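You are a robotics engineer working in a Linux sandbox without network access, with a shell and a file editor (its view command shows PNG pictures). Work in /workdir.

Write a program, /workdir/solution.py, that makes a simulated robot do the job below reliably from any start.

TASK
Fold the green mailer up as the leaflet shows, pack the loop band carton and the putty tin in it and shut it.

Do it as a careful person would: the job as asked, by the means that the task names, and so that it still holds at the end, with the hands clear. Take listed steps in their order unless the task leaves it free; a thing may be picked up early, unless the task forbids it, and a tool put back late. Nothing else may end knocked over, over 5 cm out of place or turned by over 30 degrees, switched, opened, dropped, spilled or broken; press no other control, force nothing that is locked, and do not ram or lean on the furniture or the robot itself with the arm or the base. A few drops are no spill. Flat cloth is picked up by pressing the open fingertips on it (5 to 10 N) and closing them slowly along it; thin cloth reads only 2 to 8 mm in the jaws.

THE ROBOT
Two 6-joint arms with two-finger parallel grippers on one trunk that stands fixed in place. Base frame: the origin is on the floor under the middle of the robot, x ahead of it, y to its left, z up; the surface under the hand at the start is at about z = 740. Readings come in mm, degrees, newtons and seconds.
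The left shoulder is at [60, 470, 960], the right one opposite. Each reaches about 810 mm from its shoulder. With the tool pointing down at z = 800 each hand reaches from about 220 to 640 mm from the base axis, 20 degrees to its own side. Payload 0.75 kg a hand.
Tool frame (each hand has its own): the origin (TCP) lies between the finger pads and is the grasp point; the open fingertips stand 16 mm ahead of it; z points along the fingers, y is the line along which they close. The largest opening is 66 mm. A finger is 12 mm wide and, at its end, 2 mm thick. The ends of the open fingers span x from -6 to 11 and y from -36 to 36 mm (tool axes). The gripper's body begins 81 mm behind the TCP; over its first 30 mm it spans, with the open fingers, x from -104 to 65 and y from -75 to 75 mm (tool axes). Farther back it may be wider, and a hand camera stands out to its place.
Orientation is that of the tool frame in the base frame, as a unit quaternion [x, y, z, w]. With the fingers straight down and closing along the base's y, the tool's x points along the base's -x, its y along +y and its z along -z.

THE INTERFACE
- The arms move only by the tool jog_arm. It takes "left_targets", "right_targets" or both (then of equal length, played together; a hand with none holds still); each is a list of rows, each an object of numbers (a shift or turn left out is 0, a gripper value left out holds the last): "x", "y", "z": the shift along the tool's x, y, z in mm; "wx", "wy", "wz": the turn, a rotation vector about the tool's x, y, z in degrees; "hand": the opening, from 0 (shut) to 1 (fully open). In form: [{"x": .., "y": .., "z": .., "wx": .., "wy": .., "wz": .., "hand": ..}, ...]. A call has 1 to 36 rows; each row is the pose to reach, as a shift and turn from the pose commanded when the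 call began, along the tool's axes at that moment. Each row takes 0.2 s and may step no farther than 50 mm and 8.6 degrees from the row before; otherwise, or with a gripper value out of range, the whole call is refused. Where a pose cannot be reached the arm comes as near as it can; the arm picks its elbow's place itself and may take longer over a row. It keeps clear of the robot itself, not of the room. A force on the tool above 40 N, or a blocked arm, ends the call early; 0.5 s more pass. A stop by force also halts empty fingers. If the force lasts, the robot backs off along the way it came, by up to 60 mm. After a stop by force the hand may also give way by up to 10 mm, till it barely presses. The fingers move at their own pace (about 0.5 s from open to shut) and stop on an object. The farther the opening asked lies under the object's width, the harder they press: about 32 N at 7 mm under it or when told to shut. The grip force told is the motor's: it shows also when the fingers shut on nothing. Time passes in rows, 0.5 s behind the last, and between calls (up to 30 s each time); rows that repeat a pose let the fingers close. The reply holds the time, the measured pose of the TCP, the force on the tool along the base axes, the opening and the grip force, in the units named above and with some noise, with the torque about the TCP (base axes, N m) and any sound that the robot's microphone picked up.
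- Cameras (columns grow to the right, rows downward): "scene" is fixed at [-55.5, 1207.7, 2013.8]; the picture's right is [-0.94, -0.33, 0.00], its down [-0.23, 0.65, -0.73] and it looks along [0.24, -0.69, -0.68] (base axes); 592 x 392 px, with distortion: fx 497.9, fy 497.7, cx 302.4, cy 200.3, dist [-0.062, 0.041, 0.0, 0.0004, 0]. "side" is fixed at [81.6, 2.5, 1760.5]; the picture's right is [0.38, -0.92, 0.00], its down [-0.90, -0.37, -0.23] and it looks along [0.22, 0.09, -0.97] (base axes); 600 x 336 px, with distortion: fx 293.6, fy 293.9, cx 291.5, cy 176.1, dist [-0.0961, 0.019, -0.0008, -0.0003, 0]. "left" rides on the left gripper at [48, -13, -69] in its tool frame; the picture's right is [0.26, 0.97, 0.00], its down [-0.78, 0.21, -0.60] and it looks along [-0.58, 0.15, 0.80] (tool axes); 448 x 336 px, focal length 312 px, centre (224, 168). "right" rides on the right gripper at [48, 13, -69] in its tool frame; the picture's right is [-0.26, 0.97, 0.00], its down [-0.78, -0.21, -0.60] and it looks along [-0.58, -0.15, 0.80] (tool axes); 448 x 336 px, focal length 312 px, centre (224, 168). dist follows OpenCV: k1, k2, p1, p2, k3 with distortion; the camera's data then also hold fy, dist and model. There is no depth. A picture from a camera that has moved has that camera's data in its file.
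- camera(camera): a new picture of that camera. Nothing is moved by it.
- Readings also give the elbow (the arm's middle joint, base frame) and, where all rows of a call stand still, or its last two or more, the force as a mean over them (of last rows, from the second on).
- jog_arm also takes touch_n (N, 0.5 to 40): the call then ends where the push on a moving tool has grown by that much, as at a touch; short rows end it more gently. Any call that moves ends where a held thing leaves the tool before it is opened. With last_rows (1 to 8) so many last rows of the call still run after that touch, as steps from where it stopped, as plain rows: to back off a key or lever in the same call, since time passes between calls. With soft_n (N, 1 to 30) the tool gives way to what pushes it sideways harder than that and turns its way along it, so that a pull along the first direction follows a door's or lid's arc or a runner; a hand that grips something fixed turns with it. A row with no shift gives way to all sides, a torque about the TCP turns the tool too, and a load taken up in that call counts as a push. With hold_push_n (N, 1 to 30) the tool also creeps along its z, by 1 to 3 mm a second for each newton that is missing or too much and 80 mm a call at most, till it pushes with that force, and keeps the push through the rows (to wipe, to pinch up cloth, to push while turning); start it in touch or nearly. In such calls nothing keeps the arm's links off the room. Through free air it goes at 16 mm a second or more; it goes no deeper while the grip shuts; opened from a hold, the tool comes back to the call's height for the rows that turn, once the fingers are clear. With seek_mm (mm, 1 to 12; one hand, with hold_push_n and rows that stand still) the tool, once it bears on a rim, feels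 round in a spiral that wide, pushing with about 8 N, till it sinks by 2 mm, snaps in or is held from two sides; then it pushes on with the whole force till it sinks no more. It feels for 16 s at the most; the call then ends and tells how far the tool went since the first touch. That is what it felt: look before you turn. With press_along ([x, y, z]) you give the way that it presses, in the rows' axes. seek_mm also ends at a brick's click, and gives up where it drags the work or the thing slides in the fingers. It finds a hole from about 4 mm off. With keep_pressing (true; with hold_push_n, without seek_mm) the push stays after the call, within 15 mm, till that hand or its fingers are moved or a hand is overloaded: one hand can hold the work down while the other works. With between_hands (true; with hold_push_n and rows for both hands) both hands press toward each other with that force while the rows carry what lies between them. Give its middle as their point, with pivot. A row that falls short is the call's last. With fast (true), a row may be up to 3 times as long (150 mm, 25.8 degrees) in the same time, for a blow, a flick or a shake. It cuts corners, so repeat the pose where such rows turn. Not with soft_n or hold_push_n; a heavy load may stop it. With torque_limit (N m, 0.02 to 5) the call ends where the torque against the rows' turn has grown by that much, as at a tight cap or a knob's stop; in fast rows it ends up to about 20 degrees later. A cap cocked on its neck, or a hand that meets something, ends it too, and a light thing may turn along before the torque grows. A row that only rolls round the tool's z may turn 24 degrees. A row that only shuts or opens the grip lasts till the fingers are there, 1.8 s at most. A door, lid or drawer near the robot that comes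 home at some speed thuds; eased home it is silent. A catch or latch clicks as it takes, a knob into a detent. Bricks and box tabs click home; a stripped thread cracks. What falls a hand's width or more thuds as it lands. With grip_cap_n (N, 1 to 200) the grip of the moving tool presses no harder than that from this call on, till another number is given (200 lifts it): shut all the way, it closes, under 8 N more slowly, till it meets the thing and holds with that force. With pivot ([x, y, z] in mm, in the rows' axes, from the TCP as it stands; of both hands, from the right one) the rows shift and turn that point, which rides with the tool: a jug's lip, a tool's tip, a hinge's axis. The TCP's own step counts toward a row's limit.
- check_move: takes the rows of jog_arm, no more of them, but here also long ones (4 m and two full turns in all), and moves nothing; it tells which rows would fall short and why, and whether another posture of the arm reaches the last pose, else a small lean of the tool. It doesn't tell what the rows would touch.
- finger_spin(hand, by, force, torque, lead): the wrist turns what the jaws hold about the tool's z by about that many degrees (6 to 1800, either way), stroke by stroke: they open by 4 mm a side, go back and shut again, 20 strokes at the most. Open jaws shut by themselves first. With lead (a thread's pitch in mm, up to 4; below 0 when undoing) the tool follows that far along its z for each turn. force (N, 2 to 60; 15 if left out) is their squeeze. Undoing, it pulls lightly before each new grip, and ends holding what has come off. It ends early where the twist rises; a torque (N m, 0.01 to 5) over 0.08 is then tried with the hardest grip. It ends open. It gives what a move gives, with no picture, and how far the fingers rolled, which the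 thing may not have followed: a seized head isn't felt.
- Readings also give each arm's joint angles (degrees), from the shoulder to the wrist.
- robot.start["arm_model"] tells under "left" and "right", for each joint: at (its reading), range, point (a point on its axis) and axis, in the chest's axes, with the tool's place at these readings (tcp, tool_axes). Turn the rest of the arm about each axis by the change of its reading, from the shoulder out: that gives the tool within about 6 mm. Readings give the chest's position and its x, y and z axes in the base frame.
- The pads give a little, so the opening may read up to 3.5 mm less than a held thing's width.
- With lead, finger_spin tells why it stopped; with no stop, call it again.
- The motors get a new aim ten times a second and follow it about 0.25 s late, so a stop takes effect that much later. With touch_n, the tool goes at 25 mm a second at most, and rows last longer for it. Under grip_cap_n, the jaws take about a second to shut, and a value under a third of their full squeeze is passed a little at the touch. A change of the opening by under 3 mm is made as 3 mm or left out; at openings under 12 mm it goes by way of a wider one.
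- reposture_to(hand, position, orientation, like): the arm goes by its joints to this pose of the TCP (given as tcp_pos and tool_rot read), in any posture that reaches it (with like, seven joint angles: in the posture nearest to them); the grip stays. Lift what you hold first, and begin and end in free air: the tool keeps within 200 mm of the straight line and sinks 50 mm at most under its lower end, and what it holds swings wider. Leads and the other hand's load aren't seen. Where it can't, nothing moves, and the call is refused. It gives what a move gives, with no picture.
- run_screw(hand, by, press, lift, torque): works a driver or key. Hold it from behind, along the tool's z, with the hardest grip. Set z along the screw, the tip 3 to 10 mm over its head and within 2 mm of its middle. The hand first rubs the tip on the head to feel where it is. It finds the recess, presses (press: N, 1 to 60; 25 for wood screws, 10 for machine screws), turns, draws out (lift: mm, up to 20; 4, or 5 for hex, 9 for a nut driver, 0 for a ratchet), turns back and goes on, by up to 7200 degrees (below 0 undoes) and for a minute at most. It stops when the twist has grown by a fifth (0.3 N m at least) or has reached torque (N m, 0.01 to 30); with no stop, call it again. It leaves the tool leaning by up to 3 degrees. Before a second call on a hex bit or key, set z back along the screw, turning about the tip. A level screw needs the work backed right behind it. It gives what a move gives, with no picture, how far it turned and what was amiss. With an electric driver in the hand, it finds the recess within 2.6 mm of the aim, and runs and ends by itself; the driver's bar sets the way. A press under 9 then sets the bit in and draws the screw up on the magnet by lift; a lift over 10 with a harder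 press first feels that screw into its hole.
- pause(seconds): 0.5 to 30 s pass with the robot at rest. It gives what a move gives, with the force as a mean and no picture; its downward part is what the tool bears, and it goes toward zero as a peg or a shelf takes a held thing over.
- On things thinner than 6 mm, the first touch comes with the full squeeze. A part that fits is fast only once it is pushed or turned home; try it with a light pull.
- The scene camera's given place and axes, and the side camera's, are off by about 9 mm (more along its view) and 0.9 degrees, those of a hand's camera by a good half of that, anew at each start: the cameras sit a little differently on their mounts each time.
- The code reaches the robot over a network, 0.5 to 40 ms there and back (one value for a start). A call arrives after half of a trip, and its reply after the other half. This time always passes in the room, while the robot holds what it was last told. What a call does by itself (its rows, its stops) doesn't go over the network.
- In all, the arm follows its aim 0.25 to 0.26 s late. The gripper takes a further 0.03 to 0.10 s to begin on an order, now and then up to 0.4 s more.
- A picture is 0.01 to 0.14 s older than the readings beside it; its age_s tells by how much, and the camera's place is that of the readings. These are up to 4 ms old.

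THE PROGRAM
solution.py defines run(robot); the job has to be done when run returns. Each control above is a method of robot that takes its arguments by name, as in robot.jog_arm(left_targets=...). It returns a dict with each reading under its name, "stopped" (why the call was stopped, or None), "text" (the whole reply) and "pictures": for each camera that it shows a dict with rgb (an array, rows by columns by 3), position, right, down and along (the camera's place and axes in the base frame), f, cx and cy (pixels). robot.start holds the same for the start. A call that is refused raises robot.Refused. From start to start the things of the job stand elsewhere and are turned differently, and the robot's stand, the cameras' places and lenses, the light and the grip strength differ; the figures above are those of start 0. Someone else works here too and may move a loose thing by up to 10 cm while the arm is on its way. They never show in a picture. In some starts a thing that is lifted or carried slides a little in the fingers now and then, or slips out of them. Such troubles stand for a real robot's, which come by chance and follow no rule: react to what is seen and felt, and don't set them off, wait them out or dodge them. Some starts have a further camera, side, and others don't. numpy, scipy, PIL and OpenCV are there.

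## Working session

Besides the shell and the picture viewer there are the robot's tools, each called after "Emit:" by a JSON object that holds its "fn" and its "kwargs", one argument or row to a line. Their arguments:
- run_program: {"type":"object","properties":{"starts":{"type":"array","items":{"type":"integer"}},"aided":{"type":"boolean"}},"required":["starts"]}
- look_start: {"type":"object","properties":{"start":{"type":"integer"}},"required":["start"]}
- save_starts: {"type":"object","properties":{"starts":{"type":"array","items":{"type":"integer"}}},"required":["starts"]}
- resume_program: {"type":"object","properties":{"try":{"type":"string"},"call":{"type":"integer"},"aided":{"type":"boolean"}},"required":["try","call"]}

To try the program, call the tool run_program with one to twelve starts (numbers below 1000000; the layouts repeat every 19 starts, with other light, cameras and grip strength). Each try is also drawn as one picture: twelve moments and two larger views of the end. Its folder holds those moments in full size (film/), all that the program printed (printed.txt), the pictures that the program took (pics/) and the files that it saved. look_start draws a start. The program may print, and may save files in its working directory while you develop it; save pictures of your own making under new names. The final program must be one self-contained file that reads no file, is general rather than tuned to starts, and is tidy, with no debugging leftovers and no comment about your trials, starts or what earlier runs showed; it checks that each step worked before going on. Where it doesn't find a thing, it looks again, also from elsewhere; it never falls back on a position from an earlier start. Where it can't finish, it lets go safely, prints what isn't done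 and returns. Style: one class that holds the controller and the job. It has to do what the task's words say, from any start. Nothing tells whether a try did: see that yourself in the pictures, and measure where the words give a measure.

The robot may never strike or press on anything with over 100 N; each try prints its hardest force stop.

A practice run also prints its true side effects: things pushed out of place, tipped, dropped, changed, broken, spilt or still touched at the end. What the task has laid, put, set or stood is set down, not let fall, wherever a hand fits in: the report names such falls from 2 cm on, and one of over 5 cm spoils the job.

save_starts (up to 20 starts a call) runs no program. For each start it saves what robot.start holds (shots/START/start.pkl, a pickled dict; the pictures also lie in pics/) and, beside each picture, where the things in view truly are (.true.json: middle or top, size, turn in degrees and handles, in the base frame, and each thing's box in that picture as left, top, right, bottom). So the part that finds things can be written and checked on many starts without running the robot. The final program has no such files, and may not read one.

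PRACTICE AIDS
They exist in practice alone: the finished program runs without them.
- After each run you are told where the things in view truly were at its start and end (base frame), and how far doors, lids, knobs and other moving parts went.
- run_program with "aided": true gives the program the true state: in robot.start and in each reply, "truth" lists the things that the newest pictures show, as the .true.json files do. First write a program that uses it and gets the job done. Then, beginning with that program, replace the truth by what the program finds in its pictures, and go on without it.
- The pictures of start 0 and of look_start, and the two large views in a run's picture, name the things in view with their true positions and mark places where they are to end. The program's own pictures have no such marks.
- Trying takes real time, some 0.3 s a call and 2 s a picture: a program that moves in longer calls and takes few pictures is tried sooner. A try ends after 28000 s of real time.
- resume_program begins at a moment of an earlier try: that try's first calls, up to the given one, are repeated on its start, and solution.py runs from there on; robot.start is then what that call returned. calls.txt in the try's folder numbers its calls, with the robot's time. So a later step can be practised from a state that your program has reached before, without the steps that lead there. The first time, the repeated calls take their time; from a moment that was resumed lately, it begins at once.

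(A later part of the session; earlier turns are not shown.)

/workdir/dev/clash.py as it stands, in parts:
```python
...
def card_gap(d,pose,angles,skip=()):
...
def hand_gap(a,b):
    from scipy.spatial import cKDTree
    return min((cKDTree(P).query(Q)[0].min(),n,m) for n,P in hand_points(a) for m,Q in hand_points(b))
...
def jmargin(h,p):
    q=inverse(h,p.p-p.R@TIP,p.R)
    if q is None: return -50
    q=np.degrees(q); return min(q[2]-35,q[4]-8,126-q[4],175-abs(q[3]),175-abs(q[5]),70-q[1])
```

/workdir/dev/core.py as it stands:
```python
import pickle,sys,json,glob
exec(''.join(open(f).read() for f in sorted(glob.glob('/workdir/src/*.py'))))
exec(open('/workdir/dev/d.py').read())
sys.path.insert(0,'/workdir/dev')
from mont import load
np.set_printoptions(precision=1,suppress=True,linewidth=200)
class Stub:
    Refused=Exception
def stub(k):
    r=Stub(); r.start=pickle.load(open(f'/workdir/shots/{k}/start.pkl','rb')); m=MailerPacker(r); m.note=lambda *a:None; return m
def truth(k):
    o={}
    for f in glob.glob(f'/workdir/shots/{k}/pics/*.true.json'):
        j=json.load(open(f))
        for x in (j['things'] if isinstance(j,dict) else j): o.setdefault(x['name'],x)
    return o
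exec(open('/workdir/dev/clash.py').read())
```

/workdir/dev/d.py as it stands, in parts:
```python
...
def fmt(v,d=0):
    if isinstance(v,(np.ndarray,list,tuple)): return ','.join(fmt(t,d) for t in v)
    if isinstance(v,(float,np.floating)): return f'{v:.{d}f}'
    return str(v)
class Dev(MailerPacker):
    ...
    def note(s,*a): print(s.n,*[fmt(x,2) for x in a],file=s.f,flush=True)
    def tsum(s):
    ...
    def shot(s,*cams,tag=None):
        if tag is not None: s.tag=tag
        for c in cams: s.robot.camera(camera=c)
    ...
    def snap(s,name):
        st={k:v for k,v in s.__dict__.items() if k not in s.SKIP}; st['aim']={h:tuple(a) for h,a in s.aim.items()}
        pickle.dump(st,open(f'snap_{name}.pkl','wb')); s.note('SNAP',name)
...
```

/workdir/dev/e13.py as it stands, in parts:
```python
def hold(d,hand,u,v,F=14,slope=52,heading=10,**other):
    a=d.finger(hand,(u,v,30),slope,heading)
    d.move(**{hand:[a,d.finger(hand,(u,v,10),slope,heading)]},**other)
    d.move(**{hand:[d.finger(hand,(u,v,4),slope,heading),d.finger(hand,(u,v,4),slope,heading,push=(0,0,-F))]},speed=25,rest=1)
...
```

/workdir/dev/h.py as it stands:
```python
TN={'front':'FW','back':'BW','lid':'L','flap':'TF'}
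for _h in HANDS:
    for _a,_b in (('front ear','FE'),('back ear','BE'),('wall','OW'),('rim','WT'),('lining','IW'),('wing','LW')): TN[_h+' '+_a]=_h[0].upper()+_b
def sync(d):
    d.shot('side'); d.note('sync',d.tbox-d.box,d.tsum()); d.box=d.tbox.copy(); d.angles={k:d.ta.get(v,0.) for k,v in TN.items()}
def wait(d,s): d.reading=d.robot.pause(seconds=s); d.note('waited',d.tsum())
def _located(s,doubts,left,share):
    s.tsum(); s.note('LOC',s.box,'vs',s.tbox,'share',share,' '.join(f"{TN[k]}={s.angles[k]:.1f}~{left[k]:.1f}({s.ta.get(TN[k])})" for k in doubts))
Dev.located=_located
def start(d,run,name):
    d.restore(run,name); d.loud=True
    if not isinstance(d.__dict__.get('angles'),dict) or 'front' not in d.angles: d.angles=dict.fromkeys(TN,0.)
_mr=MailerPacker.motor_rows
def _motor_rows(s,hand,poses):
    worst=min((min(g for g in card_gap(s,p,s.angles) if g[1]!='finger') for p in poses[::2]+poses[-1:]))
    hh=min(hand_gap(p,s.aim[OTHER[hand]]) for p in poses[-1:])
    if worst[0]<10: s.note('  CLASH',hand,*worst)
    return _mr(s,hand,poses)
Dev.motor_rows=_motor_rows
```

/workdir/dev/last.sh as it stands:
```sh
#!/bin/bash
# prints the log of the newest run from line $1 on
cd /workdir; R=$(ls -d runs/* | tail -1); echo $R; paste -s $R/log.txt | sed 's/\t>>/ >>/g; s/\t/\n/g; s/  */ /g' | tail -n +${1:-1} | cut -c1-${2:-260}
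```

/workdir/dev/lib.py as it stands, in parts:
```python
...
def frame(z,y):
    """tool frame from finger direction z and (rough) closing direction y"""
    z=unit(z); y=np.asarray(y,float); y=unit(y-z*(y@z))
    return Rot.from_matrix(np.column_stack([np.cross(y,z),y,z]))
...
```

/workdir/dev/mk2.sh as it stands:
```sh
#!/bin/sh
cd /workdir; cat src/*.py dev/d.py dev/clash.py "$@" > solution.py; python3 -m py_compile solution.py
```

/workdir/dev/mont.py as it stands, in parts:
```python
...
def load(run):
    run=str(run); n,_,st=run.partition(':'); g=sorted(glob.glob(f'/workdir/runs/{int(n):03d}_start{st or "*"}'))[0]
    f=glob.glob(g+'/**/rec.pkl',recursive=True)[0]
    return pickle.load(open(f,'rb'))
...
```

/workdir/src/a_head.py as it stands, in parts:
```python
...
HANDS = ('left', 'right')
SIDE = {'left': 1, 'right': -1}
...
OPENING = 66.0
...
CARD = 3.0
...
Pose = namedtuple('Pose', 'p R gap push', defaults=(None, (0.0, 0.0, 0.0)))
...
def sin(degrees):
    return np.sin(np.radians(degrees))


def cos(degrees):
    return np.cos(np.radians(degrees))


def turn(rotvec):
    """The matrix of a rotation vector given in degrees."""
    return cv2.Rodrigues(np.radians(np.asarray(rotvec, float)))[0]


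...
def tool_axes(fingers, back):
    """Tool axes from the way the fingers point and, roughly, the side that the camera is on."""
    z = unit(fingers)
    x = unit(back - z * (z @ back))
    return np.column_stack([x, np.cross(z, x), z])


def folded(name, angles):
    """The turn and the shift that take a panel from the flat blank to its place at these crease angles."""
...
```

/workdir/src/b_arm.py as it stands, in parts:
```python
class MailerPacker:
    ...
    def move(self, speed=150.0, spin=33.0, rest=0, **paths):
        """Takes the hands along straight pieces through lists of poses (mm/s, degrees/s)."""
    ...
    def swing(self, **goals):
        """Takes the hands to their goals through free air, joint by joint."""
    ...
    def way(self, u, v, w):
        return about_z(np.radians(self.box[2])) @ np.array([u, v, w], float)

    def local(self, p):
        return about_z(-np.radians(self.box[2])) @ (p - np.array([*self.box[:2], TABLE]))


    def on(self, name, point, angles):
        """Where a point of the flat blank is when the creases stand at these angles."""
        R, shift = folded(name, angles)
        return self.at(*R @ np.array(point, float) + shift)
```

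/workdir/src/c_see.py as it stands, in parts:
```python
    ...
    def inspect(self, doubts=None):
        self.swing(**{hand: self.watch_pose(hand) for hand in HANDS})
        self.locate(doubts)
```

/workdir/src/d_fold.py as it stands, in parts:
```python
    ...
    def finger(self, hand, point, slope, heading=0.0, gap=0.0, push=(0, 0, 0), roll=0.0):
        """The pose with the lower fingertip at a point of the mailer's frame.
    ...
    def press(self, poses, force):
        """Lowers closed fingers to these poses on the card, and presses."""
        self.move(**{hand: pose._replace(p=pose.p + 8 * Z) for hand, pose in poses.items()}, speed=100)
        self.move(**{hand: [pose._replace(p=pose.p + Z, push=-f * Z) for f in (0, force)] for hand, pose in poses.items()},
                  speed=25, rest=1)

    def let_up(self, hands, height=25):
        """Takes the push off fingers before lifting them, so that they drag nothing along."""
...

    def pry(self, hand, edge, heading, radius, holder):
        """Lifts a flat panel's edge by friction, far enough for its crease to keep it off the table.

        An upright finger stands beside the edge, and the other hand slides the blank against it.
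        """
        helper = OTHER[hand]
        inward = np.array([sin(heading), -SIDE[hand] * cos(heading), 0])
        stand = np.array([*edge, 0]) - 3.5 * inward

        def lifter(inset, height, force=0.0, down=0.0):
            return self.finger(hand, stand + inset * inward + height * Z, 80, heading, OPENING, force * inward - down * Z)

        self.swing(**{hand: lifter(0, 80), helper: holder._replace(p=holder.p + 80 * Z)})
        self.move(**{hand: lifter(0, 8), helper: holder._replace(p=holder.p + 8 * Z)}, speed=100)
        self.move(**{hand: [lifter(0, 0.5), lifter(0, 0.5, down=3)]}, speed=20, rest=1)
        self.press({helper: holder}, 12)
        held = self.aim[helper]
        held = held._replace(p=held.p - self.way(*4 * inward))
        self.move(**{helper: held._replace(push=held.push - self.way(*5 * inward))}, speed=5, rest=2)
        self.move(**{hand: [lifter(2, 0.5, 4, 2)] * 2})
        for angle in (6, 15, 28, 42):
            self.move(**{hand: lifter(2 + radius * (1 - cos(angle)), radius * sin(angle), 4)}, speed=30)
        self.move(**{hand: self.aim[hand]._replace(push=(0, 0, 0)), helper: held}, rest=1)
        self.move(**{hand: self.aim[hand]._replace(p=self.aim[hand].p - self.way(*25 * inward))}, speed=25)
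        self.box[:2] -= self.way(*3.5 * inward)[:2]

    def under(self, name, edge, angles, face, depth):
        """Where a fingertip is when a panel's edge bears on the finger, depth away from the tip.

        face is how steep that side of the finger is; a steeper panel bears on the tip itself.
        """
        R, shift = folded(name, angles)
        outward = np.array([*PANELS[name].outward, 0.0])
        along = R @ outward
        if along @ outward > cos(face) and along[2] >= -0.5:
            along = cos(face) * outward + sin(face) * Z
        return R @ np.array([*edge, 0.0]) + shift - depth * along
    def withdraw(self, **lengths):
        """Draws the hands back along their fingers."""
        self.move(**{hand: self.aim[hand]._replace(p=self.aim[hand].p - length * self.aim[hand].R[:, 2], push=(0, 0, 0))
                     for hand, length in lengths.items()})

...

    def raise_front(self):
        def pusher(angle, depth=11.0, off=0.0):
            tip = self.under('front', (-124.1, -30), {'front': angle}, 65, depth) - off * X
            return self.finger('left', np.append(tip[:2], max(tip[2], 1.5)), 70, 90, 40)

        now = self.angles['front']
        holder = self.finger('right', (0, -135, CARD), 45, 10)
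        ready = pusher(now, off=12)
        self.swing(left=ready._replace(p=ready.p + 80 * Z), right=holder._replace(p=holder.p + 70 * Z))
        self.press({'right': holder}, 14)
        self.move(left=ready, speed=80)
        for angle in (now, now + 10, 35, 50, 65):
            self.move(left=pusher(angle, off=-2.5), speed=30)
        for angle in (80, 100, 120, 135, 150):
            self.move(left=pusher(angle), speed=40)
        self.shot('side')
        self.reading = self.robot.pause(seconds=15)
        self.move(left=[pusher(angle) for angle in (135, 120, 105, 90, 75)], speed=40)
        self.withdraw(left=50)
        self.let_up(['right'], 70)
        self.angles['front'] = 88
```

Emit:
{"fn": "resume_program", "kwargs": {
  "try": "030_start16",
  "call": 92,
  "aided": true
}}

```text
start 16: the program ran to its end; ended at 256 s after 68 calls; force stops 0; side effects: pack box right roll is still touched; pack box right inner is still touched; picture: runs/034_start16/film.png
truly, at the start (base frame, mm): green mailer middle [311.0, -11.0, 741.0], turned -88.0 degrees; loop band carton middle [234.0, 358.0, 749.0], turned -5.0 degrees; green mailer inside top [315.0, -11.0, 743.0], turned -88.0 degrees; putty tin middle [430.0, -255.0, 749.0], turned 87.0 degrees; green mailer right outer wall middle [314.0, -141.0, 741.0], turned to 0.0 degrees (shut 90.0, open 0.0); green mailer right back ear middle [406.0, -131.0, 741.0], turned to 0.0 degrees (shut 90.0, open 0.0); green mailer right wall top middle [315.0, -176.0, 741.0], turned to 0.0 degrees (shut 90.0, open 0.0); green mailer back wall middle [404.0, -8.0, 741.0], turned to -0.0 degrees (shut 90.0, open 0.0); green mailer right inner wall middle [316.0, -210.0, 741.0], turned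 to 0.0 degrees (shut 90.0, open 0.0); green mailer right front ear middle [222.0, -136.0, 741.0], turned to -0.0 degrees (shut 90.0, open 0.0); green mailer front wall middle [218.0, -13.0, 741.0], turned to 0.0 degrees (shut 90.0, open 0.0); green mailer left outer wall middle [307.0, 119.0, 741.0], turned to 0.0 degrees (shut 90.0, open 0.0); green mailer left wall top middle [306.0, 154.0, 741.0], turned to 0.0 degrees (shut 90.0, open 0.0); green mailer left back ear middle [399.0, 114.0, 741.0], turned to 0.0 degrees (shut 90.0, open 0.0); green mailer left inner wall middle [305.0, 188.0, 741.0], turned to 0.0 degrees (shut 90.0, open 0.0); green mailer right lid wing middle [499.0, -116.0, 741.0], turned to 0.0 degrees (shut 90.0, open 0.0)
truly, at the end (base frame, mm): green mailer middle [431.0, -4.0, 742.0], turned -95.0 degrees; loop band carton middle [234.0, 358.0, 749.0], turned -5.0 degrees; green mailer inside top [435.0, -5.0, 743.0], turned -95.0 degrees; putty tin middle [431.0, -264.0, 750.0], turned 87.0 degrees; green mailer right wall top middle [416.0, -169.0, 741.0], turned to -0.4 degrees (shut 90.0, open 0.0); green mailer right inner wall middle [413.0, -203.0, 742.0], turned to 0.5 degrees (shut 90.0, open 0.0); green mailer right outer wall middle [419.0, -134.0, 741.0], turned to -0.0 degrees (shut 90.0, open 0.0); green mailer front wall middle [338.0, 4.0, 742.0], turned to 0.9 degrees (shut 90.0, open 0.0); green mailer right back ear middle [489.0, -132.0, 771.0], turned to -1.1 degrees (shut 90.0, open 0.0); green mailer right front ear middle [329.0, -118.0, 742.0], turned to 1.1 degrees (shut 90.0, open 0.0); green mailer right lid wing middle [507.0, -122.0, 863.0], turned to 1.0 degrees (shut 90.0, open 0.0); green mailer left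 front ear middle [350.0, 126.0, 742.0], turned to -0.0 degrees (shut 90.0, open 0.0); green mailer back wall middle [500.0, -10.0, 772.0], turned to 75.5 degrees (shut 90.0, open 0.0); green mailer left outer wall middle [442.0, 125.0, 742.0], turned to 0.1 degrees (shut 90.0, open 0.0); green mailer lid middle [517.0, -12.0, 862.0], turned to 5.5 degrees (shut 90.0, open 0.0); green mailer left wall top middle [445.0, 160.0, 742.0], turned to -0.0 degrees (shut 90.0, open 0.0)
truly, parts that move: green mailer right outer wall turns from 90 (shut) to 0 (open) degrees: 0 at the start, -0.6 to 0 on the way, -0 at the end; green mailer right back ear turns from 90 (shut) to 0 (open) degrees: 0 at the start, -1.2 to 0 on the way, -1.1 at the end; green mailer right wall top turns from 90 (shut) to 0 (open) degrees: 0 at the start, -0.4 to 4.3 on the way, -0.4 at the end; green mailer back wall turns from 90 (shut) to 0 (open) degrees: -0 at the start, -0 to 78.9 on the way, 75.5 at the end; green mailer right inner wall turns from 90 (shut) to 0 (open) degrees: 0 at the start, 0 to 1.6 on the way, 0.5 at the end; green mailer right front ear turns from 90 (shut) to 0 (open) degrees: -0 at the start, -0 to 1.3 on the way, 1.1 at the end; green mailer front wall turns from 90 (shut) to 0 (open) degrees: 0 at the start, 0 to 3.3 on the way, 0.9 at the end; green mailer left outer wall turns from 90 (shut) to 0 (open) degrees: 0 at the start, -0.1 to 0.2 on the way, 0.1 at the end
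```

```bash
cd /workdir; bash dev/last.sh 3 170
```

```text
runs/034_start16
111 TRIAL s72 F4 v30: -0.0,0.9 5.2,1.0 | 6.0,9.3 lag -6.4 then -13.7 415.00,-3.00,-1.00
117 TRIAL s65 F4 v30: 0.3,1.1 6.9,1.4 | 7.6,11.1 lag -7.8 then -8.9 416.00,-3.00,-1.00
123 TRIAL s58 F4 v30: 0.4,1.2 8.7,1.5 | 26.8,14.9 lag -13.8 then -15.6 418.00,-3.00,-2.00
123 CLASH left 8.14 rail stand
129 TRIAL s72 F2.5 v30: 1.7,0.8 8.5,0.6 | 9.1,9.4 lag -6.6 then -7.7 418.00,-3.00,-2.00
135 TRIAL s65 F2.5 v30: 0.8,0.9 7.3,1.4 | 19.1,14.5 lag -13.2 then -14.6 418.00,-3.00,-2.00
141 TRIAL s80 F4 v30: 3.5,2.1 9.1,1.8 | 9.6,11.7 lag -8.3 then -9.9 419.00,-3.00,-2.00
147 TRIAL s80 F2.5 v30: 0.2,0.7 9.8,0.6 | 10.1,10.5 lag -7.6 then -8.7 419.00,-3.00,-2.00
153 TRIAL s72 F6 v30: -0.0,0.8 14.0,1.1 | 15.5,9.3 lag -6.2 then -7.3 425.00,-4.00,-4.00
159 TRIAL s65 F6 v30: 0.1,1.0 17.6,2.1 | 19.1,8.6 lag -5.1 then -6.0 431.00,-4.00,-5.00
```

```bash
cd /workdir; cat > dev/t9.py <<'EOF'
exec(open('/workdir/dev/core.py').read())
rec=load(34)
for r in rec:
    if 105<=r['n']<=117 or 141<r['n']<=147:
        x=r['reply']; t={k['name']:k for k in x.get('truth',[])}; m=t.get('green mailer',{}); f=t.get('green mailer front wall',{})
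        print(r['n'],r['kind'],x['left_ft_force'],x['left_wrist_torque'],x['right_ft_force'],x['left_tcp_pos'],m.get('centre'),m.get('tilt'),f.get('centre'),f.get('now'))
EOF
python3 dev/t9.py
```

```text
105 jog_arm [-6.0, 15.3, 1.7] [-0.06, -0.03, 0.02] [-6.5, -3.4, 4.6] [312.5, -28.1, 823.7] [412.0, -3.0, 742.0] 0 [319.0, -2.0, 742.0] 0.0
106 jog_arm [-4.8, 14.0, 1.5] [-0.06, -0.03, 0.0] [1.4, -0.5, 18.9] [312.5, -28.3, 823.7] [412.0, -3.0, 742.0] 0 [319.0, -2.0, 742.0] 0.0
107 jog_arm [0.9, -2.7, 3.7] [0.24, 0.17, 0.08] [1.5, -0.5, 18.4] [313.2, -28.1, 774.1] [412.0, -3.0, 742.0] 0 [320.0, -2.0, 742.0] 0.0
108 jog_arm [-2.0, 4.6, 4.9] [-0.23, 0.13, -0.08] [0.7, -1.1, 18.7] [313.0, -27.0, 764.6] [412.0, -3.0, 742.0] 0 [320.0, -2.0, 742.0] 0.0
109 jog_arm [-8.7, 13.3, 3.5] [-0.13, 0.03, -0.11] [0.9, -1.0, 17.4] [318.1, -25.6, 764.7] [413.0, -3.0, 742.0] 0 [321.0, -2.0, 741.0] 0.0
110 jog_arm [-4.0, 0.2, -8.6] [-0.24, -0.1, -0.11] [-4.3, -1.1, 18.0] [318.8, -25.2, 773.8] [415.0, -3.0, 749.0] 2 [322.0, -1.0, 750.0] 2.7
111 pause [2.2, -5.7, -6.7] [0.1, 0.09, 0.1] [-5.0, -1.9, 18.9] [336.0, -19.0, 779.3] [415.0, -3.0, 742.0] 0 [322.0, -1.0, 742.0] 1.0
112 jog_arm [7.2, -19.3, -6.8] [0.27, 0.08, 0.05] [-4.1, -2.2, 19.3] [311.5, -27.4, 777.4] [415.0, -3.0, 742.0] 0 [322.0, -1.0, 742.0] 1.0
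113 jog_arm [6.0, -18.7, -6.4] [0.27, 0.16, 0.16] [-4.4, -1.8, 18.7] [310.8, -26.4, 774.5] [415.0, -3.0, 742.0] 0 [322.0, -1.0, 742.0] 1.0
114 jog_arm [-2.0, 4.8, 6.5] [-0.17, 0.18, -0.08] [-3.6, -1.9, 18.2] [311.0, -26.5, 766.7] [415.0, -3.0, 742.0] 0 [322.0, -1.0, 742.0] 1.0
115 jog_arm [-7.0, 13.2, 2.9] [-0.31, 0.15, -0.1] [-2.8, -1.5, 18.1] [317.6, -25.1, 767.0] [416.0, -3.0, 742.0] 0 [323.0, -1.0, 742.0] 0.5
116 jog_arm [-2.9, -4.3, -8.9] [-0.31, -0.1, -0.19] [-3.4, -2.1, 18.2] [318.1, -25.2, 777.6] [416.0, -3.0, 751.0] 3 [324.0, -1.0, 753.0] 3.0
117 pause [-2.0, -4.4, -8.2] [-0.25, -0.05, -0.18] [-4.4, -0.5, 19.1] [317.9, -25.4, 778.7] [416.0, -3.0, 752.0] 4 [324.0, -1.0, 754.0] 3.0
142 jog_arm [9.4, -20.3, -4.9] [0.24, 0.18, 0.04] [-0.2, -1.1, 17.3] [313.0, -30.1, 777.1] [419.0, -3.0, 742.0] 0 [326.0, 1.0, 742.0] 0.9
143 jog_arm [0.0, 0.5, 4.7] [0.28, 0.08, 0.02] [-0.4, 0.0, 18.2] [316.1, -32.2, 774.3] [419.0, -3.0, 742.0] 0 [326.0, 1.0, 742.0] 0.9
144 jog_arm [-8.1, 15.6, 6.3] [-0.22, 0.01, -0.12] [-0.1, -0.7, 15.9] [315.5, -28.9, 762.1] [419.0, -3.0, 742.0] 0 [326.0, 1.0, 742.0] 0.9
145 jog_arm [-5.8, 7.9, 3.0] [0.2, 0.2, 0.04] [0.2, 1.0, 16.5] [325.1, -25.8, 762.0] [419.0, -3.0, 742.0] 0 [327.0, 1.0, 742.0] 0.9
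146 jog_arm [-1.9, -3.3, -10.8] [-0.24, -0.13, -0.07] [-0.1, -0.2, 17.5] [325.3, -27.1, 772.4] [419.0, -3.0, 752.0] 4 [327.0, 0.0, 754.0] 2.6
147 pause [-2.3, -0.1, -7.4] [-0.21, -0.1, -0.07] [-1.5, -1.0, 17.3] [325.2, -27.2, 773.6] [419.0, -3.0, 754.0] 4 [327.0, 0.0, 755.0] 2.7
```

View /workdir/runs/034_start16/film.png

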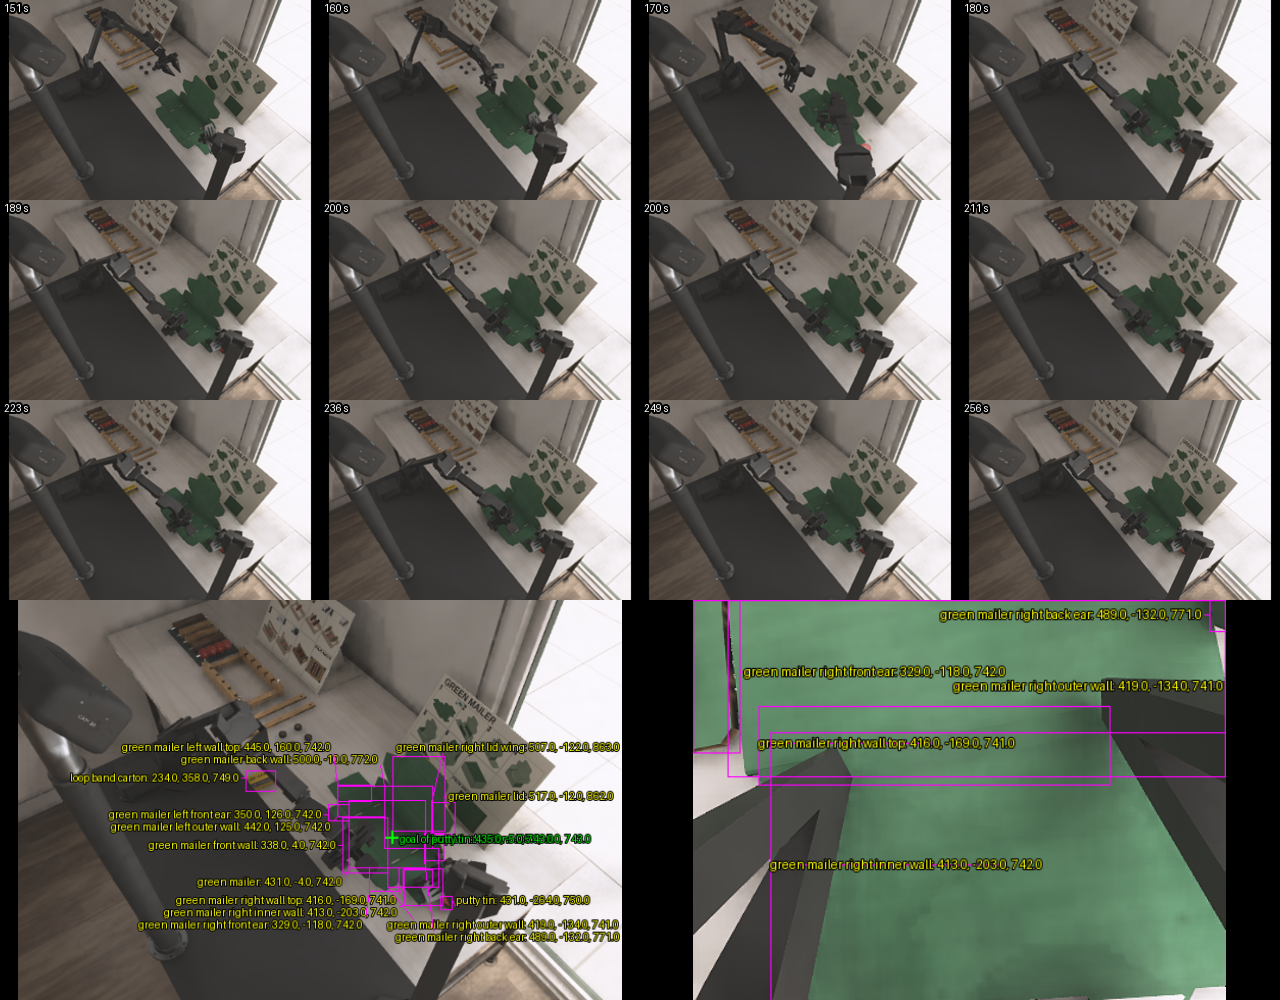

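```bash
cd /workdir
cat > dev/t9.py <<'EOF'
exec(open('/workdir/dev/core.py').read())
import itertools
d=stub(16); d.box=np.array([400.,0,0]); A={'back':85,'lid':3,'left wing':14}
res=[]
for v,roll in ((-20,180),(10,180),(10,0),(-20,0)):
  p=d.finger('left',(-127.6,v,0.5),80,90,66,roll=roll); p2=d.finger('left',(-15,v,28),70,90,0,roll=roll)
  print(v,roll,jmargin('left',p),jmargin('left',p2))
  for hu,hs,hh,hr in itertools.product((10,25),(35,45),(0,15,30),(0,180)):
        h=d.finger('right',(hu,-85,3),hs,hh,roll=hr)
        g=min(card_gap(d,h,{**A,'front':f},('table','floor','right wall','right rim'))[0] for f in (0,90,150))
        hh_=min(hand_gap(h,p),hand_gap(h,p2))
        res.append((min(g[0],hh_[0]/1.5,jmargin('right',h)),(v,roll),(hu,hs,hh,hr),fmt(g),fmt(hh_),fmt(jmargin('right',h))))
for r in sorted(res,reverse=True)[:12]: print(*r[1:])
EOF
python3 dev/t9.py | cut -c1-290
```

```text
-20 180 18.7325174673042 16.011775306876928
10 180 23.79749642245112 21.601088636947694
10 0 12.51286661154603 11.335926230291449
-20 0 12.347802952046976 12.205408999398799
(10, 180) (25, 45, 0, 0) 7,motor,right wing 34,rail,housing 26
(10, 0) (25, 45, 0, 0) 7,motor,right wing 52,rail,cam 26
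(-20, 180) (25, 45, 0, 0) 7,motor,right wing 31,rail,housing 26
(-20, 0) (25, 45, 0, 0) 7,motor,right wing 28,rail,cam 26
(10, 180) (10, 45, 0, 0) 6,cam,right front ear 21,rail,housing 27
(10, 0) (10, 45, 0, 0) 6,cam,right front ear 47,rail,cam 27
(-20, 180) (10, 45, 0, 0) 6,cam,right front ear 16,rail,housing 27
(-20, 0) (10, 45, 0, 0) 6,cam,right front ear 18,rail,cam 27
(10, 180) (25, 45, 15, 180) 5,finger,right front ear 19,rail,housing 19
(10, 0) (25, 45, 15, 180) 5,finger,right front ear 41,rail,cam 19
(-20, 0) (25, 45, 15, 180) 5,finger,right front ear 15,rail,cam 19
(-20, 180) (25, 45, 15, 180) 5,finger,right front ear 7,housing,housing 19
```

```bash
cd /workdir; cat > dev/t9.py <<'EOF'
exec(open('/workdir/dev/core.py').read())
import itertools
d=stub(16); d.box=np.array([400.,0,0]); res=[]
p=d.finger('left',(-127.6,0,0.5),80,90,66,roll=180); p2=d.finger('left',(-15,0,28),70,90,0,roll=180)
for hu,hv,hs,hh in itertools.product((18,26,34),(-80,-90),(40,45,50),(0,6,12)):
        h=d.finger('right',(hu,hv,3),hs,hh)
        g=min(card_gap(d,h,{'back':b,'lid':3,'front':f},('table','floor','right wall','right rim'))[0] for f,b in ((90,78),(115,90),(135,85),(150,85)))
        hh_=min(hand_gap(h,p),hand_gap(h,p2))
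        res.append((min(g[0],hh_[0]/1.5,jmargin('right',h)),(hu,hv,hs,hh),fmt(g),fmt(hh_),fmt(jmargin('right',h))))
for r in sorted(res,reverse=True)[:6]: print(*r[1:])
EOF
python3 dev/t9.py | cut -c1-290
```

```text
(18, -90, 50, 6) 5,housing,right wing 21,rail,housing 22
(18, -90, 40, 0) 5,rail,right lining 32,rail,housing 25
(18, -90, 45, 0) 5,cam,right front ear 26,rail,housing 27
(26, -90, 50, 6) 4,cam,right front ear 29,rail,housing 23
(26, -90, 40, 0) 4,rail,right wing 38,rail,housing 25
(26, -90, 45, 0) 4,rail,right wing 33,rail,housing 26
```

```bash
cd /workdir; cat > dev/t9.py <<'EOF'
exec(open('/workdir/dev/core.py').read())
import itertools
d=stub(16); d.box=np.array([400.,0,0]); res=[]
base={'back':86,'lid':3,'front':86,'left wing':14,**{f'{h} {e} ear':84 for h in HANDS for e in ('front','back')}}
def roller(phi,psi,slope,tilt,gap,roll=0,u=0,r=38):
    A={**base,'left wall':phi,'left rim':psi/2,'left lining':psi/2}
    tip=d.on('left lining',(u,168.2+r,0),A)
    R=turn(-tilt*Y)@turn(-(90-slope)*X)@tool_axes(-Z,-X)@turn(roll*Z)
    y=R[:,1]*np.sign(R[1,1])
    return Pose(tip+y*gap/2,R,gap),A
for roll,tilt in ((0,30),(0,36),(180,12),(180,20)):
  path=[roller(*a,roll) for a in ((35,25,50,tilt*.3,0),(65,50,60,tilt*.7,0),(88,80,88,tilt,0),(88,80,88,tilt,56),(90,130,90,tilt,36),(90,180,90,tilt,10))]
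  print(roll,tilt,[(fmt(card_gap(d,p,A,('left lining','left rim','left wall','left front ear','left back ear'))[0]),fmt(jmargin('left',p))) for p,A in path])
  res=[]
  for hu,hv,hs,hh,hr in itertools.product((-30,0,25),(-35,-50,-65),(50,60,70),(0,20,40),(0,180,90,-90)):
        h=d.finger('right',(hu,hv,3),hs,hh,roll=hr); j=jmargin('right',h)
        if j<5: continue
        g=card_gap(d,h,{**base,'right wall':90,'right rim':90,'right lining':90},('table','floor'))[0]
        if g[0]<4: continue
        hh_=min(hand_gap(h,p) for p,A in path[2:5])
        res.append((min(g[0],hh_[0]),(hu,hv,hs,hh,hr),fmt(g),fmt(hh_),fmt(j)))
  for r in sorted(res,reverse=True)[:4]: print('   ',*r[1:])
EOF
time python3 dev/t9.py | cut -c1-290
```

```text
0 30 [('48,cam,left lining', '25'), ('46,finger,left wing', '7'), ('29,housing,flap', '36'), ('29,housing,flap', '33'), ('25,cam,front', '33'), ('11,cam,front', '29')]
    (-30, -35, 70, 0, -90) 11,finger,right lining 14,cam,rail 28
    (0, -35, 70, 0, -90) 5,rail,right wing 20,cam,rail 25
0 36 [('47,cam,left lining', '24'), ('44,cam,left lining', '1'), ('40,cam,left lining', '35'), ('41,cam,left lining', '32'), ('22,cam,front', '33'), ('7,cam,front', '30')]
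    (-30, -35, 70, 0, -90) 11,finger,right lining 15,cam,rail 28
    (0, -35, 70, 0, -90) 5,rail,right wing 21,cam,rail 25
180 12 [('55,cam,left lining', '26'), ('18,cam,left wing', '2'), ('17,cam,left wing', '33'), ('10,cam,left wing', '37'), ('12,cam,left wing', '31'), ('8,cam,left wing', '31')]
    (-30, -35, 70, 0, -90) 11,finger,right lining 18,cam,rail 28
    (0, -35, 70, 0, -90) 5,rail,right wing 20,cam,rail 25
180 20 [('56,cam,left lining', '27'), ('22,cam,left wing', '-0'), ('29,cam,left wing', '35'), ('23,cam,left wing', '37'), ('24,cam,left wing', '33'), ('21,cam,left wing', '33')]
    (-30, -35, 70, 0, -90) 11,finger,right lining 17,cam,rail 28
    (0, -35, 70, 0, -90) 5,rail,right wing 20,cam,rail 25
real	0m4.096s
user	0m3.487s
sys	0m0.234s
```

```bash
cd /workdir
python3 - <<'EOF'
import re
s=open('/workdir/src/d_fold.py').read()
a=s.index('    def pry(self'); b=s.index('    def under(self')
s=s[:a]+'''    def hold(self, hand, holder, force, **others):
        """Puts a hand down on the card to keep it in place, while the other hand gets ready."""
        self.swing(**{hand: holder._replace(p=holder.p + 70 * Z)}, **others)
        self.press({hand: holder}, force)

    def tip(self, hand):
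        """Where the lower fingertip is, in the mailer's frame."""
        pose = self.pose(hand)
        return self.local(pose.p - pose.R[:, 1] * np.sign(pose.R[2, 1]) * self.aim[hand].gap / 2)

    def pry(self, hand, edge, heading, radius, roll=0.0):
        """Lifts a flat panel's edge by friction, so far that its crease keeps it off the table afterwards.

        An upright finger is set on the table, slid against the edge and raised. Tells whether the edge came along.
        """
        inward = np.array([sin(heading), -SIDE[hand] * cos(heading), 0])
        stand = np.array([*edge, 0.5]) - 4 * inward

        def lifter(point, force=0.0, down=0.0):
            return self.finger(hand, point, 80, heading, OPENING, force * inward - down * Z, roll)

        self.move(**{hand: lifter(stand + 8 * Z)}, speed=100)
        self.move(**{hand: [lifter(stand), lifter(stand, down=2)]}, speed=20, rest=1)
        table = self.tip(hand)[2]
        for lift in (-0.5, 0.0, 0.4):
            self.move(**{hand: lifter((*edge, table + lift), 3.5)}, speed=20, rest=1)
            if (self.tip(hand) - stand) @ inward > 2:
                break
        touch = np.append(self.tip(hand)[:2], table)
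        arc = [touch + radius * ((1 - cos(angle)) * inward + sin(angle) * Z) for angle in (0, 7, 14, 21, 28, 35, 42)]
        self.move(**{hand: [lifter(point, 3.5) for point in arc]}, speed=30, rest=2)
        overrun = (self.tip(hand) - arc[-1]) @ inward
        self.note('pry', (touch - stand) @ inward, table, self.tip(hand) - arc[-1], self.tsum())
        self.move(**{hand: [lifter(arc[-1]), lifter(arc[-1] - 32 * inward)]}, speed=30)
        return overrun < 6

'''+s[b:]
a=s.index('    def raise_front(self')
s=s[:a]+'''    def raise_front(self):
        def pusher(angle, force=0.0, off=0.0):
            tip = self.under('front', (-124.1, 0 + 25), {'front': angle}, 68, 11) - off * X
            push = force * np.array([sin(max(angle, 80)), 0, cos(max(angle, 80))])
            return self.finger('left', np.append(tip[:2], max(tip[2], 2.0)), 70, 90, 36, push, 180)

        self.hold('right', self.finger('right', (20, -88, CARD), 47, 3), 16,
                  left=self.finger('left', (-128, 25, 70), 80, 90, OPENING, roll=180))
        for _ in range(3):
            if self.pry('left', (-124.1, 25), 90, 62.6, 180):
                break
        self.note('pried', self.tsum())
        self.move(left=pusher(12, off=12), speed=80)
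        self.move(left=[pusher(12), pusher(12, 2)] + [pusher(angle, 2) for angle in (20, 30, 40, 50, 60, 70)], speed=30)
        self.move(left=[pusher(angle, 2) for angle in (85, 100, 115, 130, 145)], speed=40)
        self.shot('side')
        self.reading = self.robot.pause(seconds=15)
        self.move(left=[pusher(angle) for angle in (135, 120, 105, 90, 75, 65)], speed=40)
        self.withdraw(left=50)
        self.angles['front'] = 85

    def fold_ear(self, hand, end, angle):
        """Sweeps an ear of the standing front or back wall in, this far, and lets it spring back."""
        name, side = f'{hand} {end} ear', SIDE[hand]
        outward = 1 if end == 'back' else -1

        def pusher(bend, off=0.0, force=0.0):
            angles = {**self.angles, name: bend}
            R = folded(name, angles)[0]
            heading = np.interp(bend, (0, 120), (-10, 35) if end == 'back' else (10, 20))
            pose = self.finger(hand, (0, 0, 0), 47, heading, push=force * R[:, 2])
            normal = self.way(*R[:, 2])
            reach = 5 * abs(normal @ pose.R[:, 0]) + 2 * abs(normal @ pose.R[:, 1])
            return pose._replace(p=self.on(name, (74 * outward, 138 * side, -reach - off), angles))

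        now = self.angles[name]
        ready = pusher(now, 8)
        self.swing(**{hand: ready._replace(p=ready.p - 90 * ready.R[:, 2])})
        self.move(**{hand: ready}, speed=100)
        self.move(**{hand: [pusher(bend, force=bend / 120) for bend in np.linspace(now, angle, 11)]}, speed=50)
        self.reading = self.robot.pause(seconds=10)
        self.note('held', self.tsum())
        self.move(**{hand: [pusher(bend) for bend in np.linspace(angle, 60, 5)]}, speed=60)
        self.withdraw(**{hand: 90})
        self.angles[name] = 0.58 * angle
'''
open('/workdir/src/d_fold.py','w').write(s)
EOF
cat > dev/e24.py <<'EOF'
def main(d):
    start(d,'030_start16','back'); d.loud=False; d.inspect({'back':10,'lid':10,'left wing':10})
    d.raise_front(); d.note(d.tsum()); d.snap('front0')
    d.fold_ear('left','front',140); d.fold_ear('left','back',140); d.let_up(['right'],70)
    d.inspect({'front':15,'left front ear':20,'left back ear':20}); d.snap('ears'); d.shot('scene')
EOF
sh dev/mk2.sh dev/h.py dev/e24.py; echo ok
```

```text
ok
```

Emit:
{"fn": "resume_program", "kwargs": {
  "try": "030_start16",
  "call": 92,
  "aided": true
}}

```text
start 16: the program ran to its end; ended at 269 s after 45 calls; force stops 0; side effects: none; picture: runs/035_start16/film.png
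truly, at the start (base frame, mm): green mailer middle [311.0, -11.0, 741.0], turned -88.0 degrees; loop band carton middle [234.0, 358.0, 749.0], turned -5.0 degrees; green mailer inside top [315.0, -11.0, 743.0], turned -88.0 degrees; putty tin middle [430.0, -255.0, 749.0], turned 87.0 degrees; green mailer right outer wall middle [314.0, -141.0, 741.0], turned to 0.0 degrees (shut 90.0, open 0.0); green mailer right back ear middle [406.0, -131.0, 741.0], turned to 0.0 degrees (shut 90.0, open 0.0); green mailer right wall top middle [315.0, -176.0, 741.0], turned to 0.0 degrees (shut 90.0, open 0.0); green mailer back wall middle [404.0, -8.0, 741.0], turned to -0.0 degrees (shut 90.0, open 0.0); green mailer right inner wall middle [316.0, -210.0, 741.0], turned to 0.0 degrees (shut 90.0, open 0.0); green mailer right front ear middle [222.0, -136.0, 741.0], turned to -0.0 degrees (shut 90.0, open 0.0); green mailer front wall middle [218.0, -13.0, 741.0], turned to 0.0 degrees (shut 90.0, open 0.0); green mailer left outer wall middle [307.0, 119.0, 741.0], turned to 0.0 degrees (shut 90.0, open 0.0); green mailer left wall top middle [306.0, 154.0, 741.0], turned to 0.0 degrees (shut 90.0, open 0.0); green mailer left back ear middle [399.0, 114.0, 741.0], turned to 0.0 degrees (shut 90.0, open 0.0); green mailer left inner wall middle [305.0, 188.0, 741.0], turned to 0.0 degrees (shut 90.0, open 0.0); green mailer right lid wing middle [499.0, -116.0, 741.0], turned to 0.0 degrees (shut 90.0, open 0.0)
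truly, at the end (base frame, mm): green mailer middle [394.0, 0.0, 741.0], turned -93.0 degrees; loop band carton middle [234.0, 358.0, 749.0], turned -5.0 degrees; green mailer inside top [398.0, 0.0, 743.0], turned -93.0 degrees; putty tin middle [431.0, -259.0, 749.0], turned 88.0 degrees; green mailer right front ear middle [296.0, -117.0, 742.0], turned to 1.1 degrees (shut 90.0, open 0.0); green mailer left front ear middle [308.0, 127.0, 742.0], turned to 0.0 degrees (shut 90.0, open 0.0); green mailer right lid wing middle [478.0, -114.0, 862.0], turned to 0.9 degrees (shut 90.0, open 0.0); green mailer left lid wing middle [484.0, 106.0, 863.0], turned to 13.3 degrees (shut 90.0, open 0.0); green mailer right wall top middle [385.0, -164.0, 742.0], turned to 0.5 degrees (shut 90.0, open 0.0); green mailer right inner wall middle [383.0, -198.0, 743.0], turned to -0.0 degrees (shut 90.0, open 0.0); green mailer right outer wall middle [387.0, -129.0, 742.0], turned to 0.5 degrees (shut 90.0, open 0.0); green mailer left wall top middle [402.0, 165.0, 742.0], turned to -0.0 degrees (shut 90.0, open 0.0); green mailer left outer wall middle [400.0, 130.0, 742.0], turned to 0.0 degrees (shut 90.0, open 0.0); green mailer left inner wall middle [404.0, 199.0, 742.0], turned to -0.0 degrees (shut 90.0, open 0.0); green mailer left back ear middle [442.0, 97.0, 778.0], turned to 80.5 degrees (shut 90.0, open 0.0); green mailer front wall middle [301.0, 5.0, 742.0], turned to 0.4 degrees (shut 90.0, open 0.0)
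truly, parts that move: green mailer right outer wall turns from 90 (shut) to 0 (open) degrees: 0 at the start, 0 to 0.7 on the way, 0.5 at the end; green mailer right back ear turns from 90 (shut) to 0 (open) degrees: 0 at the start, -1.2 to 0 on the way, -1.1 at the end; green mailer right wall top turns from 90 (shut) to 0 (open) degrees: 0 at the start, 0 to 0.6 on the way, 0.5 at the end; green mailer back wall turns from 90 (shut) to 0 (open) degrees: -0 at the start, -0 to 78.9 on the way, 73.9 at the end; green mailer right inner wall turns from 90 (shut) to 0 (open) degrees: 0 at the start, 0 to 0 on the way, -0 at the end; green mailer right front ear turns from 90 (shut) to 0 (open) degrees: -0 at the start, -0 to 1.3 on the way, 1.1 at the end; green mailer front wall turns from 90 (shut) to 0 (open) degrees: 0 at the start, 0 to 0.5 on the way, 0.4 at the end; green mailer left outer wall turns from 90 (shut) to 0 (open) degrees: 0 at the start, 0 to 0.1 on the way, 0 at the end
```

```bash
cd /workdir; bash dev/last.sh 2 200
```

```text
runs/035_start16
96 CLASH right 3.03 housing right wing
97 CLASH right 4.26 housing right wing
102 pry 5.02 0.58 11.53,4.50,0.43 @391,1,741 y-2 t0 BW:78.6 L:5.2 RBE:-1.2 RFE:1.3 RLW:1 RWT:0.6
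107 pry 6.47 0.69 10.34,3.58,0.60 @392,1,741 y-2 t0 BW:78.3 L:5.3 RBE:-1.2 RFE:1.3 RLW:1 ROW:0.7 RWT:0.6
112 pry 8.22 0.63 10.99,4.08,0.40 @393,1,741 y-3 t0 BW:78 L:5.3 RBE:-1.2 RFE:1.2 RLW:1 ROW:0.7 RWT:0.6
113 pried @393,1,741 y-3 t0 BW:78 L:5.3 RBE:-1.2 RFE:1.2 RLW:1 ROW:0.7 RWT:0.6
113 CLASH left -3.98 rail stand
114 CLASH left 2.02 rail stand
120 @393,1,741 y-3 t0 BW:78 L:5.3 LLW:13.2 RBE:-1.1 RFE:1.2 RLW:1 ROW:0.7
120 SNAP front0
122 CLASH left 1.04 cam left front ear
124 held @393,1,741 y-3 t0 BW:78 LBE:-1.1 RBE:-1.1 RFE:1.2 RLW:1 ROW:0.6
124 CLASH left 1.17 cam left front ear
128 CLASH left 0.00 cam left front ear
130 held @393,0,741 y-3 t0 BW:73.9 L:5.3 LBE:136.1 LLW:13.3 RBE:-1.1 RFE:1.2 RLW:0.9 ROW:0.6
130 CLASH left 0.00 cam left front ear
132 CLASH right 3.44 housing right wing
136 LOC 398.86,4.48,-2.75 vs 394.00,0.00,-3.00 share 0.48 FW=81.7~1.6(0.4) BW=72.6~0.9(73.9) L=7.1~1.6(5.3) LFE=81.2~20.0(0.0) LBE=81.6~0.7(80.5) LLW=14.1~2.1(13.3)
136 SNAP ears
```

```bash
cd /workdir; cat > dev/e25.py <<'EOF'
def trial(d,hand,edge,heading,radius,name,slope=80,F=4,top=12,step=1.5,gap=66,roll=180,pitch=0,speed=20):
    inward=np.array([sin(heading),-SIDE[hand]*cos(heading),0]); stand=np.array([*edge,.5])-4*inward
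    def L(p,f=0.,down=0.,s=0): return d.finger(hand,p,slope+s,heading,gap,f*inward-down*Z,roll)
    d.move(**{hand:L(stand+8*Z)},speed=60); d.move(**{hand:[L(stand),L(stand,down=2)]},speed=20,rest=1)
    w0=d.tip(hand)[2]; a0=d.ta.get(name,0)
    d.move(**{hand:L((*edge,w0-.5),F)},speed=20,rest=1); t0=d.tip(hand); o=['a0 %.1f w0 %.1f in %.1f,%.1f a %.1f |'%(a0,w0,(t0-stand)@inward,t0[2]-w0,d.ta.get(name,0))]
    touch=np.append(t0[:2],w0)
    for h in np.arange(step,top+.1,step):
        p=touch+(radius-np.sqrt(radius**2-h*h))*inward+h*Z
        d.move(**{hand:L(p,F,s=pitch*h/radius*57.3)},speed=speed); t=d.tip(hand); a=d.ta.get(name,0)
        o.append('%.1f:%.1f'%(t[2]-w0,radius*sin(a)))
        if (t-p)@inward>5: break
    d.move(**{hand:[L(p),L(p),L(p-8*inward)]},speed=10)
    d.note(f's{slope} F{F} p{pitch}:',' '.join(o),'res',d.ta.get(name,0),d.tbox)
def main(d):
    start(d,'030_start16','back'); d.loud=False; d.inspect({'back':10,'lid':10,'left wing':10})
    d.hold('right',d.finger('right',(10,-60,CARD),47,10),18,left=d.finger('left',(-128,-20,70),80,90,OPENING,roll=180))
    for kw in (dict(),dict(top=3),dict(slope=72),dict(top=3),dict(slope=76),dict(slope=72,pitch=1),dict(slope=72,F=6),dict(slope=80,F=6),dict(slope=72,step=6,speed=60)):
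        trial(d,'left',(-124.1+max(0,(d.tbox[0]-389)),-20),90,62.6,'FW',**kw)
        if d.ta['FW']>3: break
EOF
sh dev/mk2.sh dev/h.py dev/e25.py; echo ok
```

```text
ok
```

Emit:
{"fn": "resume_program", "kwargs": {
  "try": "030_start16",
  "call": 92,
  "aided": true
}}

```text
start 16: the program ran to its end; ended at 246 s after 92 calls; force stops 0; side effects: pack box is still touched; picture: runs/036_start16/film.png
truly, at the start (base frame, mm): green mailer middle [311.0, -11.0, 741.0], turned -88.0 degrees; loop band carton middle [234.0, 358.0, 749.0], turned -5.0 degrees; green mailer inside top [315.0, -11.0, 743.0], turned -88.0 degrees; putty tin middle [430.0, -255.0, 749.0], turned 87.0 degrees; green mailer right outer wall middle [314.0, -141.0, 741.0], turned to 0.0 degrees (shut 90.0, open 0.0); green mailer right back ear middle [406.0, -131.0, 741.0], turned to 0.0 degrees (shut 90.0, open 0.0); green mailer right wall top middle [315.0, -176.0, 741.0], turned to 0.0 degrees (shut 90.0, open 0.0); green mailer back wall middle [404.0, -8.0, 741.0], turned to -0.0 degrees (shut 90.0, open 0.0); green mailer right inner wall middle [316.0, -210.0, 741.0], turned to 0.0 degrees (shut 90.0, open 0.0); green mailer right front ear middle [222.0, -136.0, 741.0], turned to -0.0 degrees (shut 90.0, open 0.0); green mailer front wall middle [218.0, -13.0, 741.0], turned to 0.0 degrees (shut 90.0, open 0.0); green mailer left outer wall middle [307.0, 119.0, 741.0], turned to 0.0 degrees (shut 90.0, open 0.0); green mailer left wall top middle [306.0, 154.0, 741.0], turned to 0.0 degrees (shut 90.0, open 0.0); green mailer left back ear middle [399.0, 114.0, 741.0], turned to 0.0 degrees (shut 90.0, open 0.0); green mailer left inner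 wall middle [305.0, 188.0, 741.0], turned to 0.0 degrees (shut 90.0, open 0.0); green mailer right lid wing middle [499.0, -116.0, 741.0], turned to 0.0 degrees (shut 90.0, open 0.0)
truly, at the end (base frame, mm): green mailer middle [393.0, 1.0, 741.0], turned -92.0 degrees; loop band carton middle [234.0, 358.0, 749.0], turned -5.0 degrees; green mailer inside top [397.0, 1.0, 743.0], turned -92.0 degrees; putty tin middle [431.0, -259.0, 749.0], turned 88.0 degrees; green mailer front wall middle [300.0, 4.0, 742.0], turned to 0.2 degrees (shut 90.0, open 0.0); green mailer right outer wall middle [388.0, -129.0, 742.0], turned to 0.3 degrees (shut 90.0, open 0.0); green mailer right back ear middle [457.0, -124.0, 771.0], turned to -1.1 degrees (shut 90.0, open 0.0); green mailer back wall middle [461.0, -2.0, 772.0], turned to 76.9 degrees (shut 90.0, open 0.0); green mailer right wall top middle [386.0, -164.0, 742.0], turned to 0.5 degrees (shut 90.0, open 0.0); green mailer right front ear middle [296.0, -118.0, 742.0], turned to 1.2 degrees (shut 90.0, open 0.0); green mailer right inner wall middle [385.0, -198.0, 742.0], turned to -0.0 degrees (shut 90.0, open 0.0); green mailer right lid wing middle [471.0, -113.0, 863.0], turned to 1.0 degrees (shut 90.0, open 0.0); green mailer lid middle [475.0, -2.0, 862.0], turned to 6.2 degrees (shut 90.0, open 0.0); green mailer left front ear middle [306.0, 126.0, 742.0], turned to 0.1 degrees (shut 90.0, open 0.0); green mailer left outer wall middle [397.0, 131.0, 742.0], turned to 0.1 degrees (shut 90.0, open 0.0); green mailer left back ear middle [466.0, 120.0, 771.0], turned to -1.1 degrees (shut 90.0, open 0.0)
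truly, parts that move: green mailer right outer wall turns from 90 (shut) to 0 (open) degrees: 0 at the start, 0 to 0.3 on the way, 0.3 at the end; green mailer right back ear turns from 90 (shut) to 0 (open) degrees: 0 at the start, -1.2 to 0 on the way, -1.1 at the end; green mailer right wall top turns from 90 (shut) to 0 (open) degrees: 0 at the start, 0 to 0.6 on the way, 0.5 at the end; green mailer back wall turns from 90 (shut) to 0 (open) degrees: -0 at the start, -0 to 78.9 on the way, 76.9 at the end; green mailer right inner wall turns from 90 (shut) to 0 (open) degrees: 0 at the start, 0 to 0 on the way, -0 at the end; green mailer right front ear turns from 90 (shut) to 0 (open) degrees: -0 at the start, -0 to 1.3 on the way, 1.2 at the end; green mailer front wall turns from 90 (shut) to 0 (open) degrees: 0 at the start, 0 to 9.7 on the way, 0.2 at the end; green mailer left outer wall turns from 90 (shut) to 0 (open) degrees: 0 at the start, 0 to 0.1 on the way, 0.1 at the end
```

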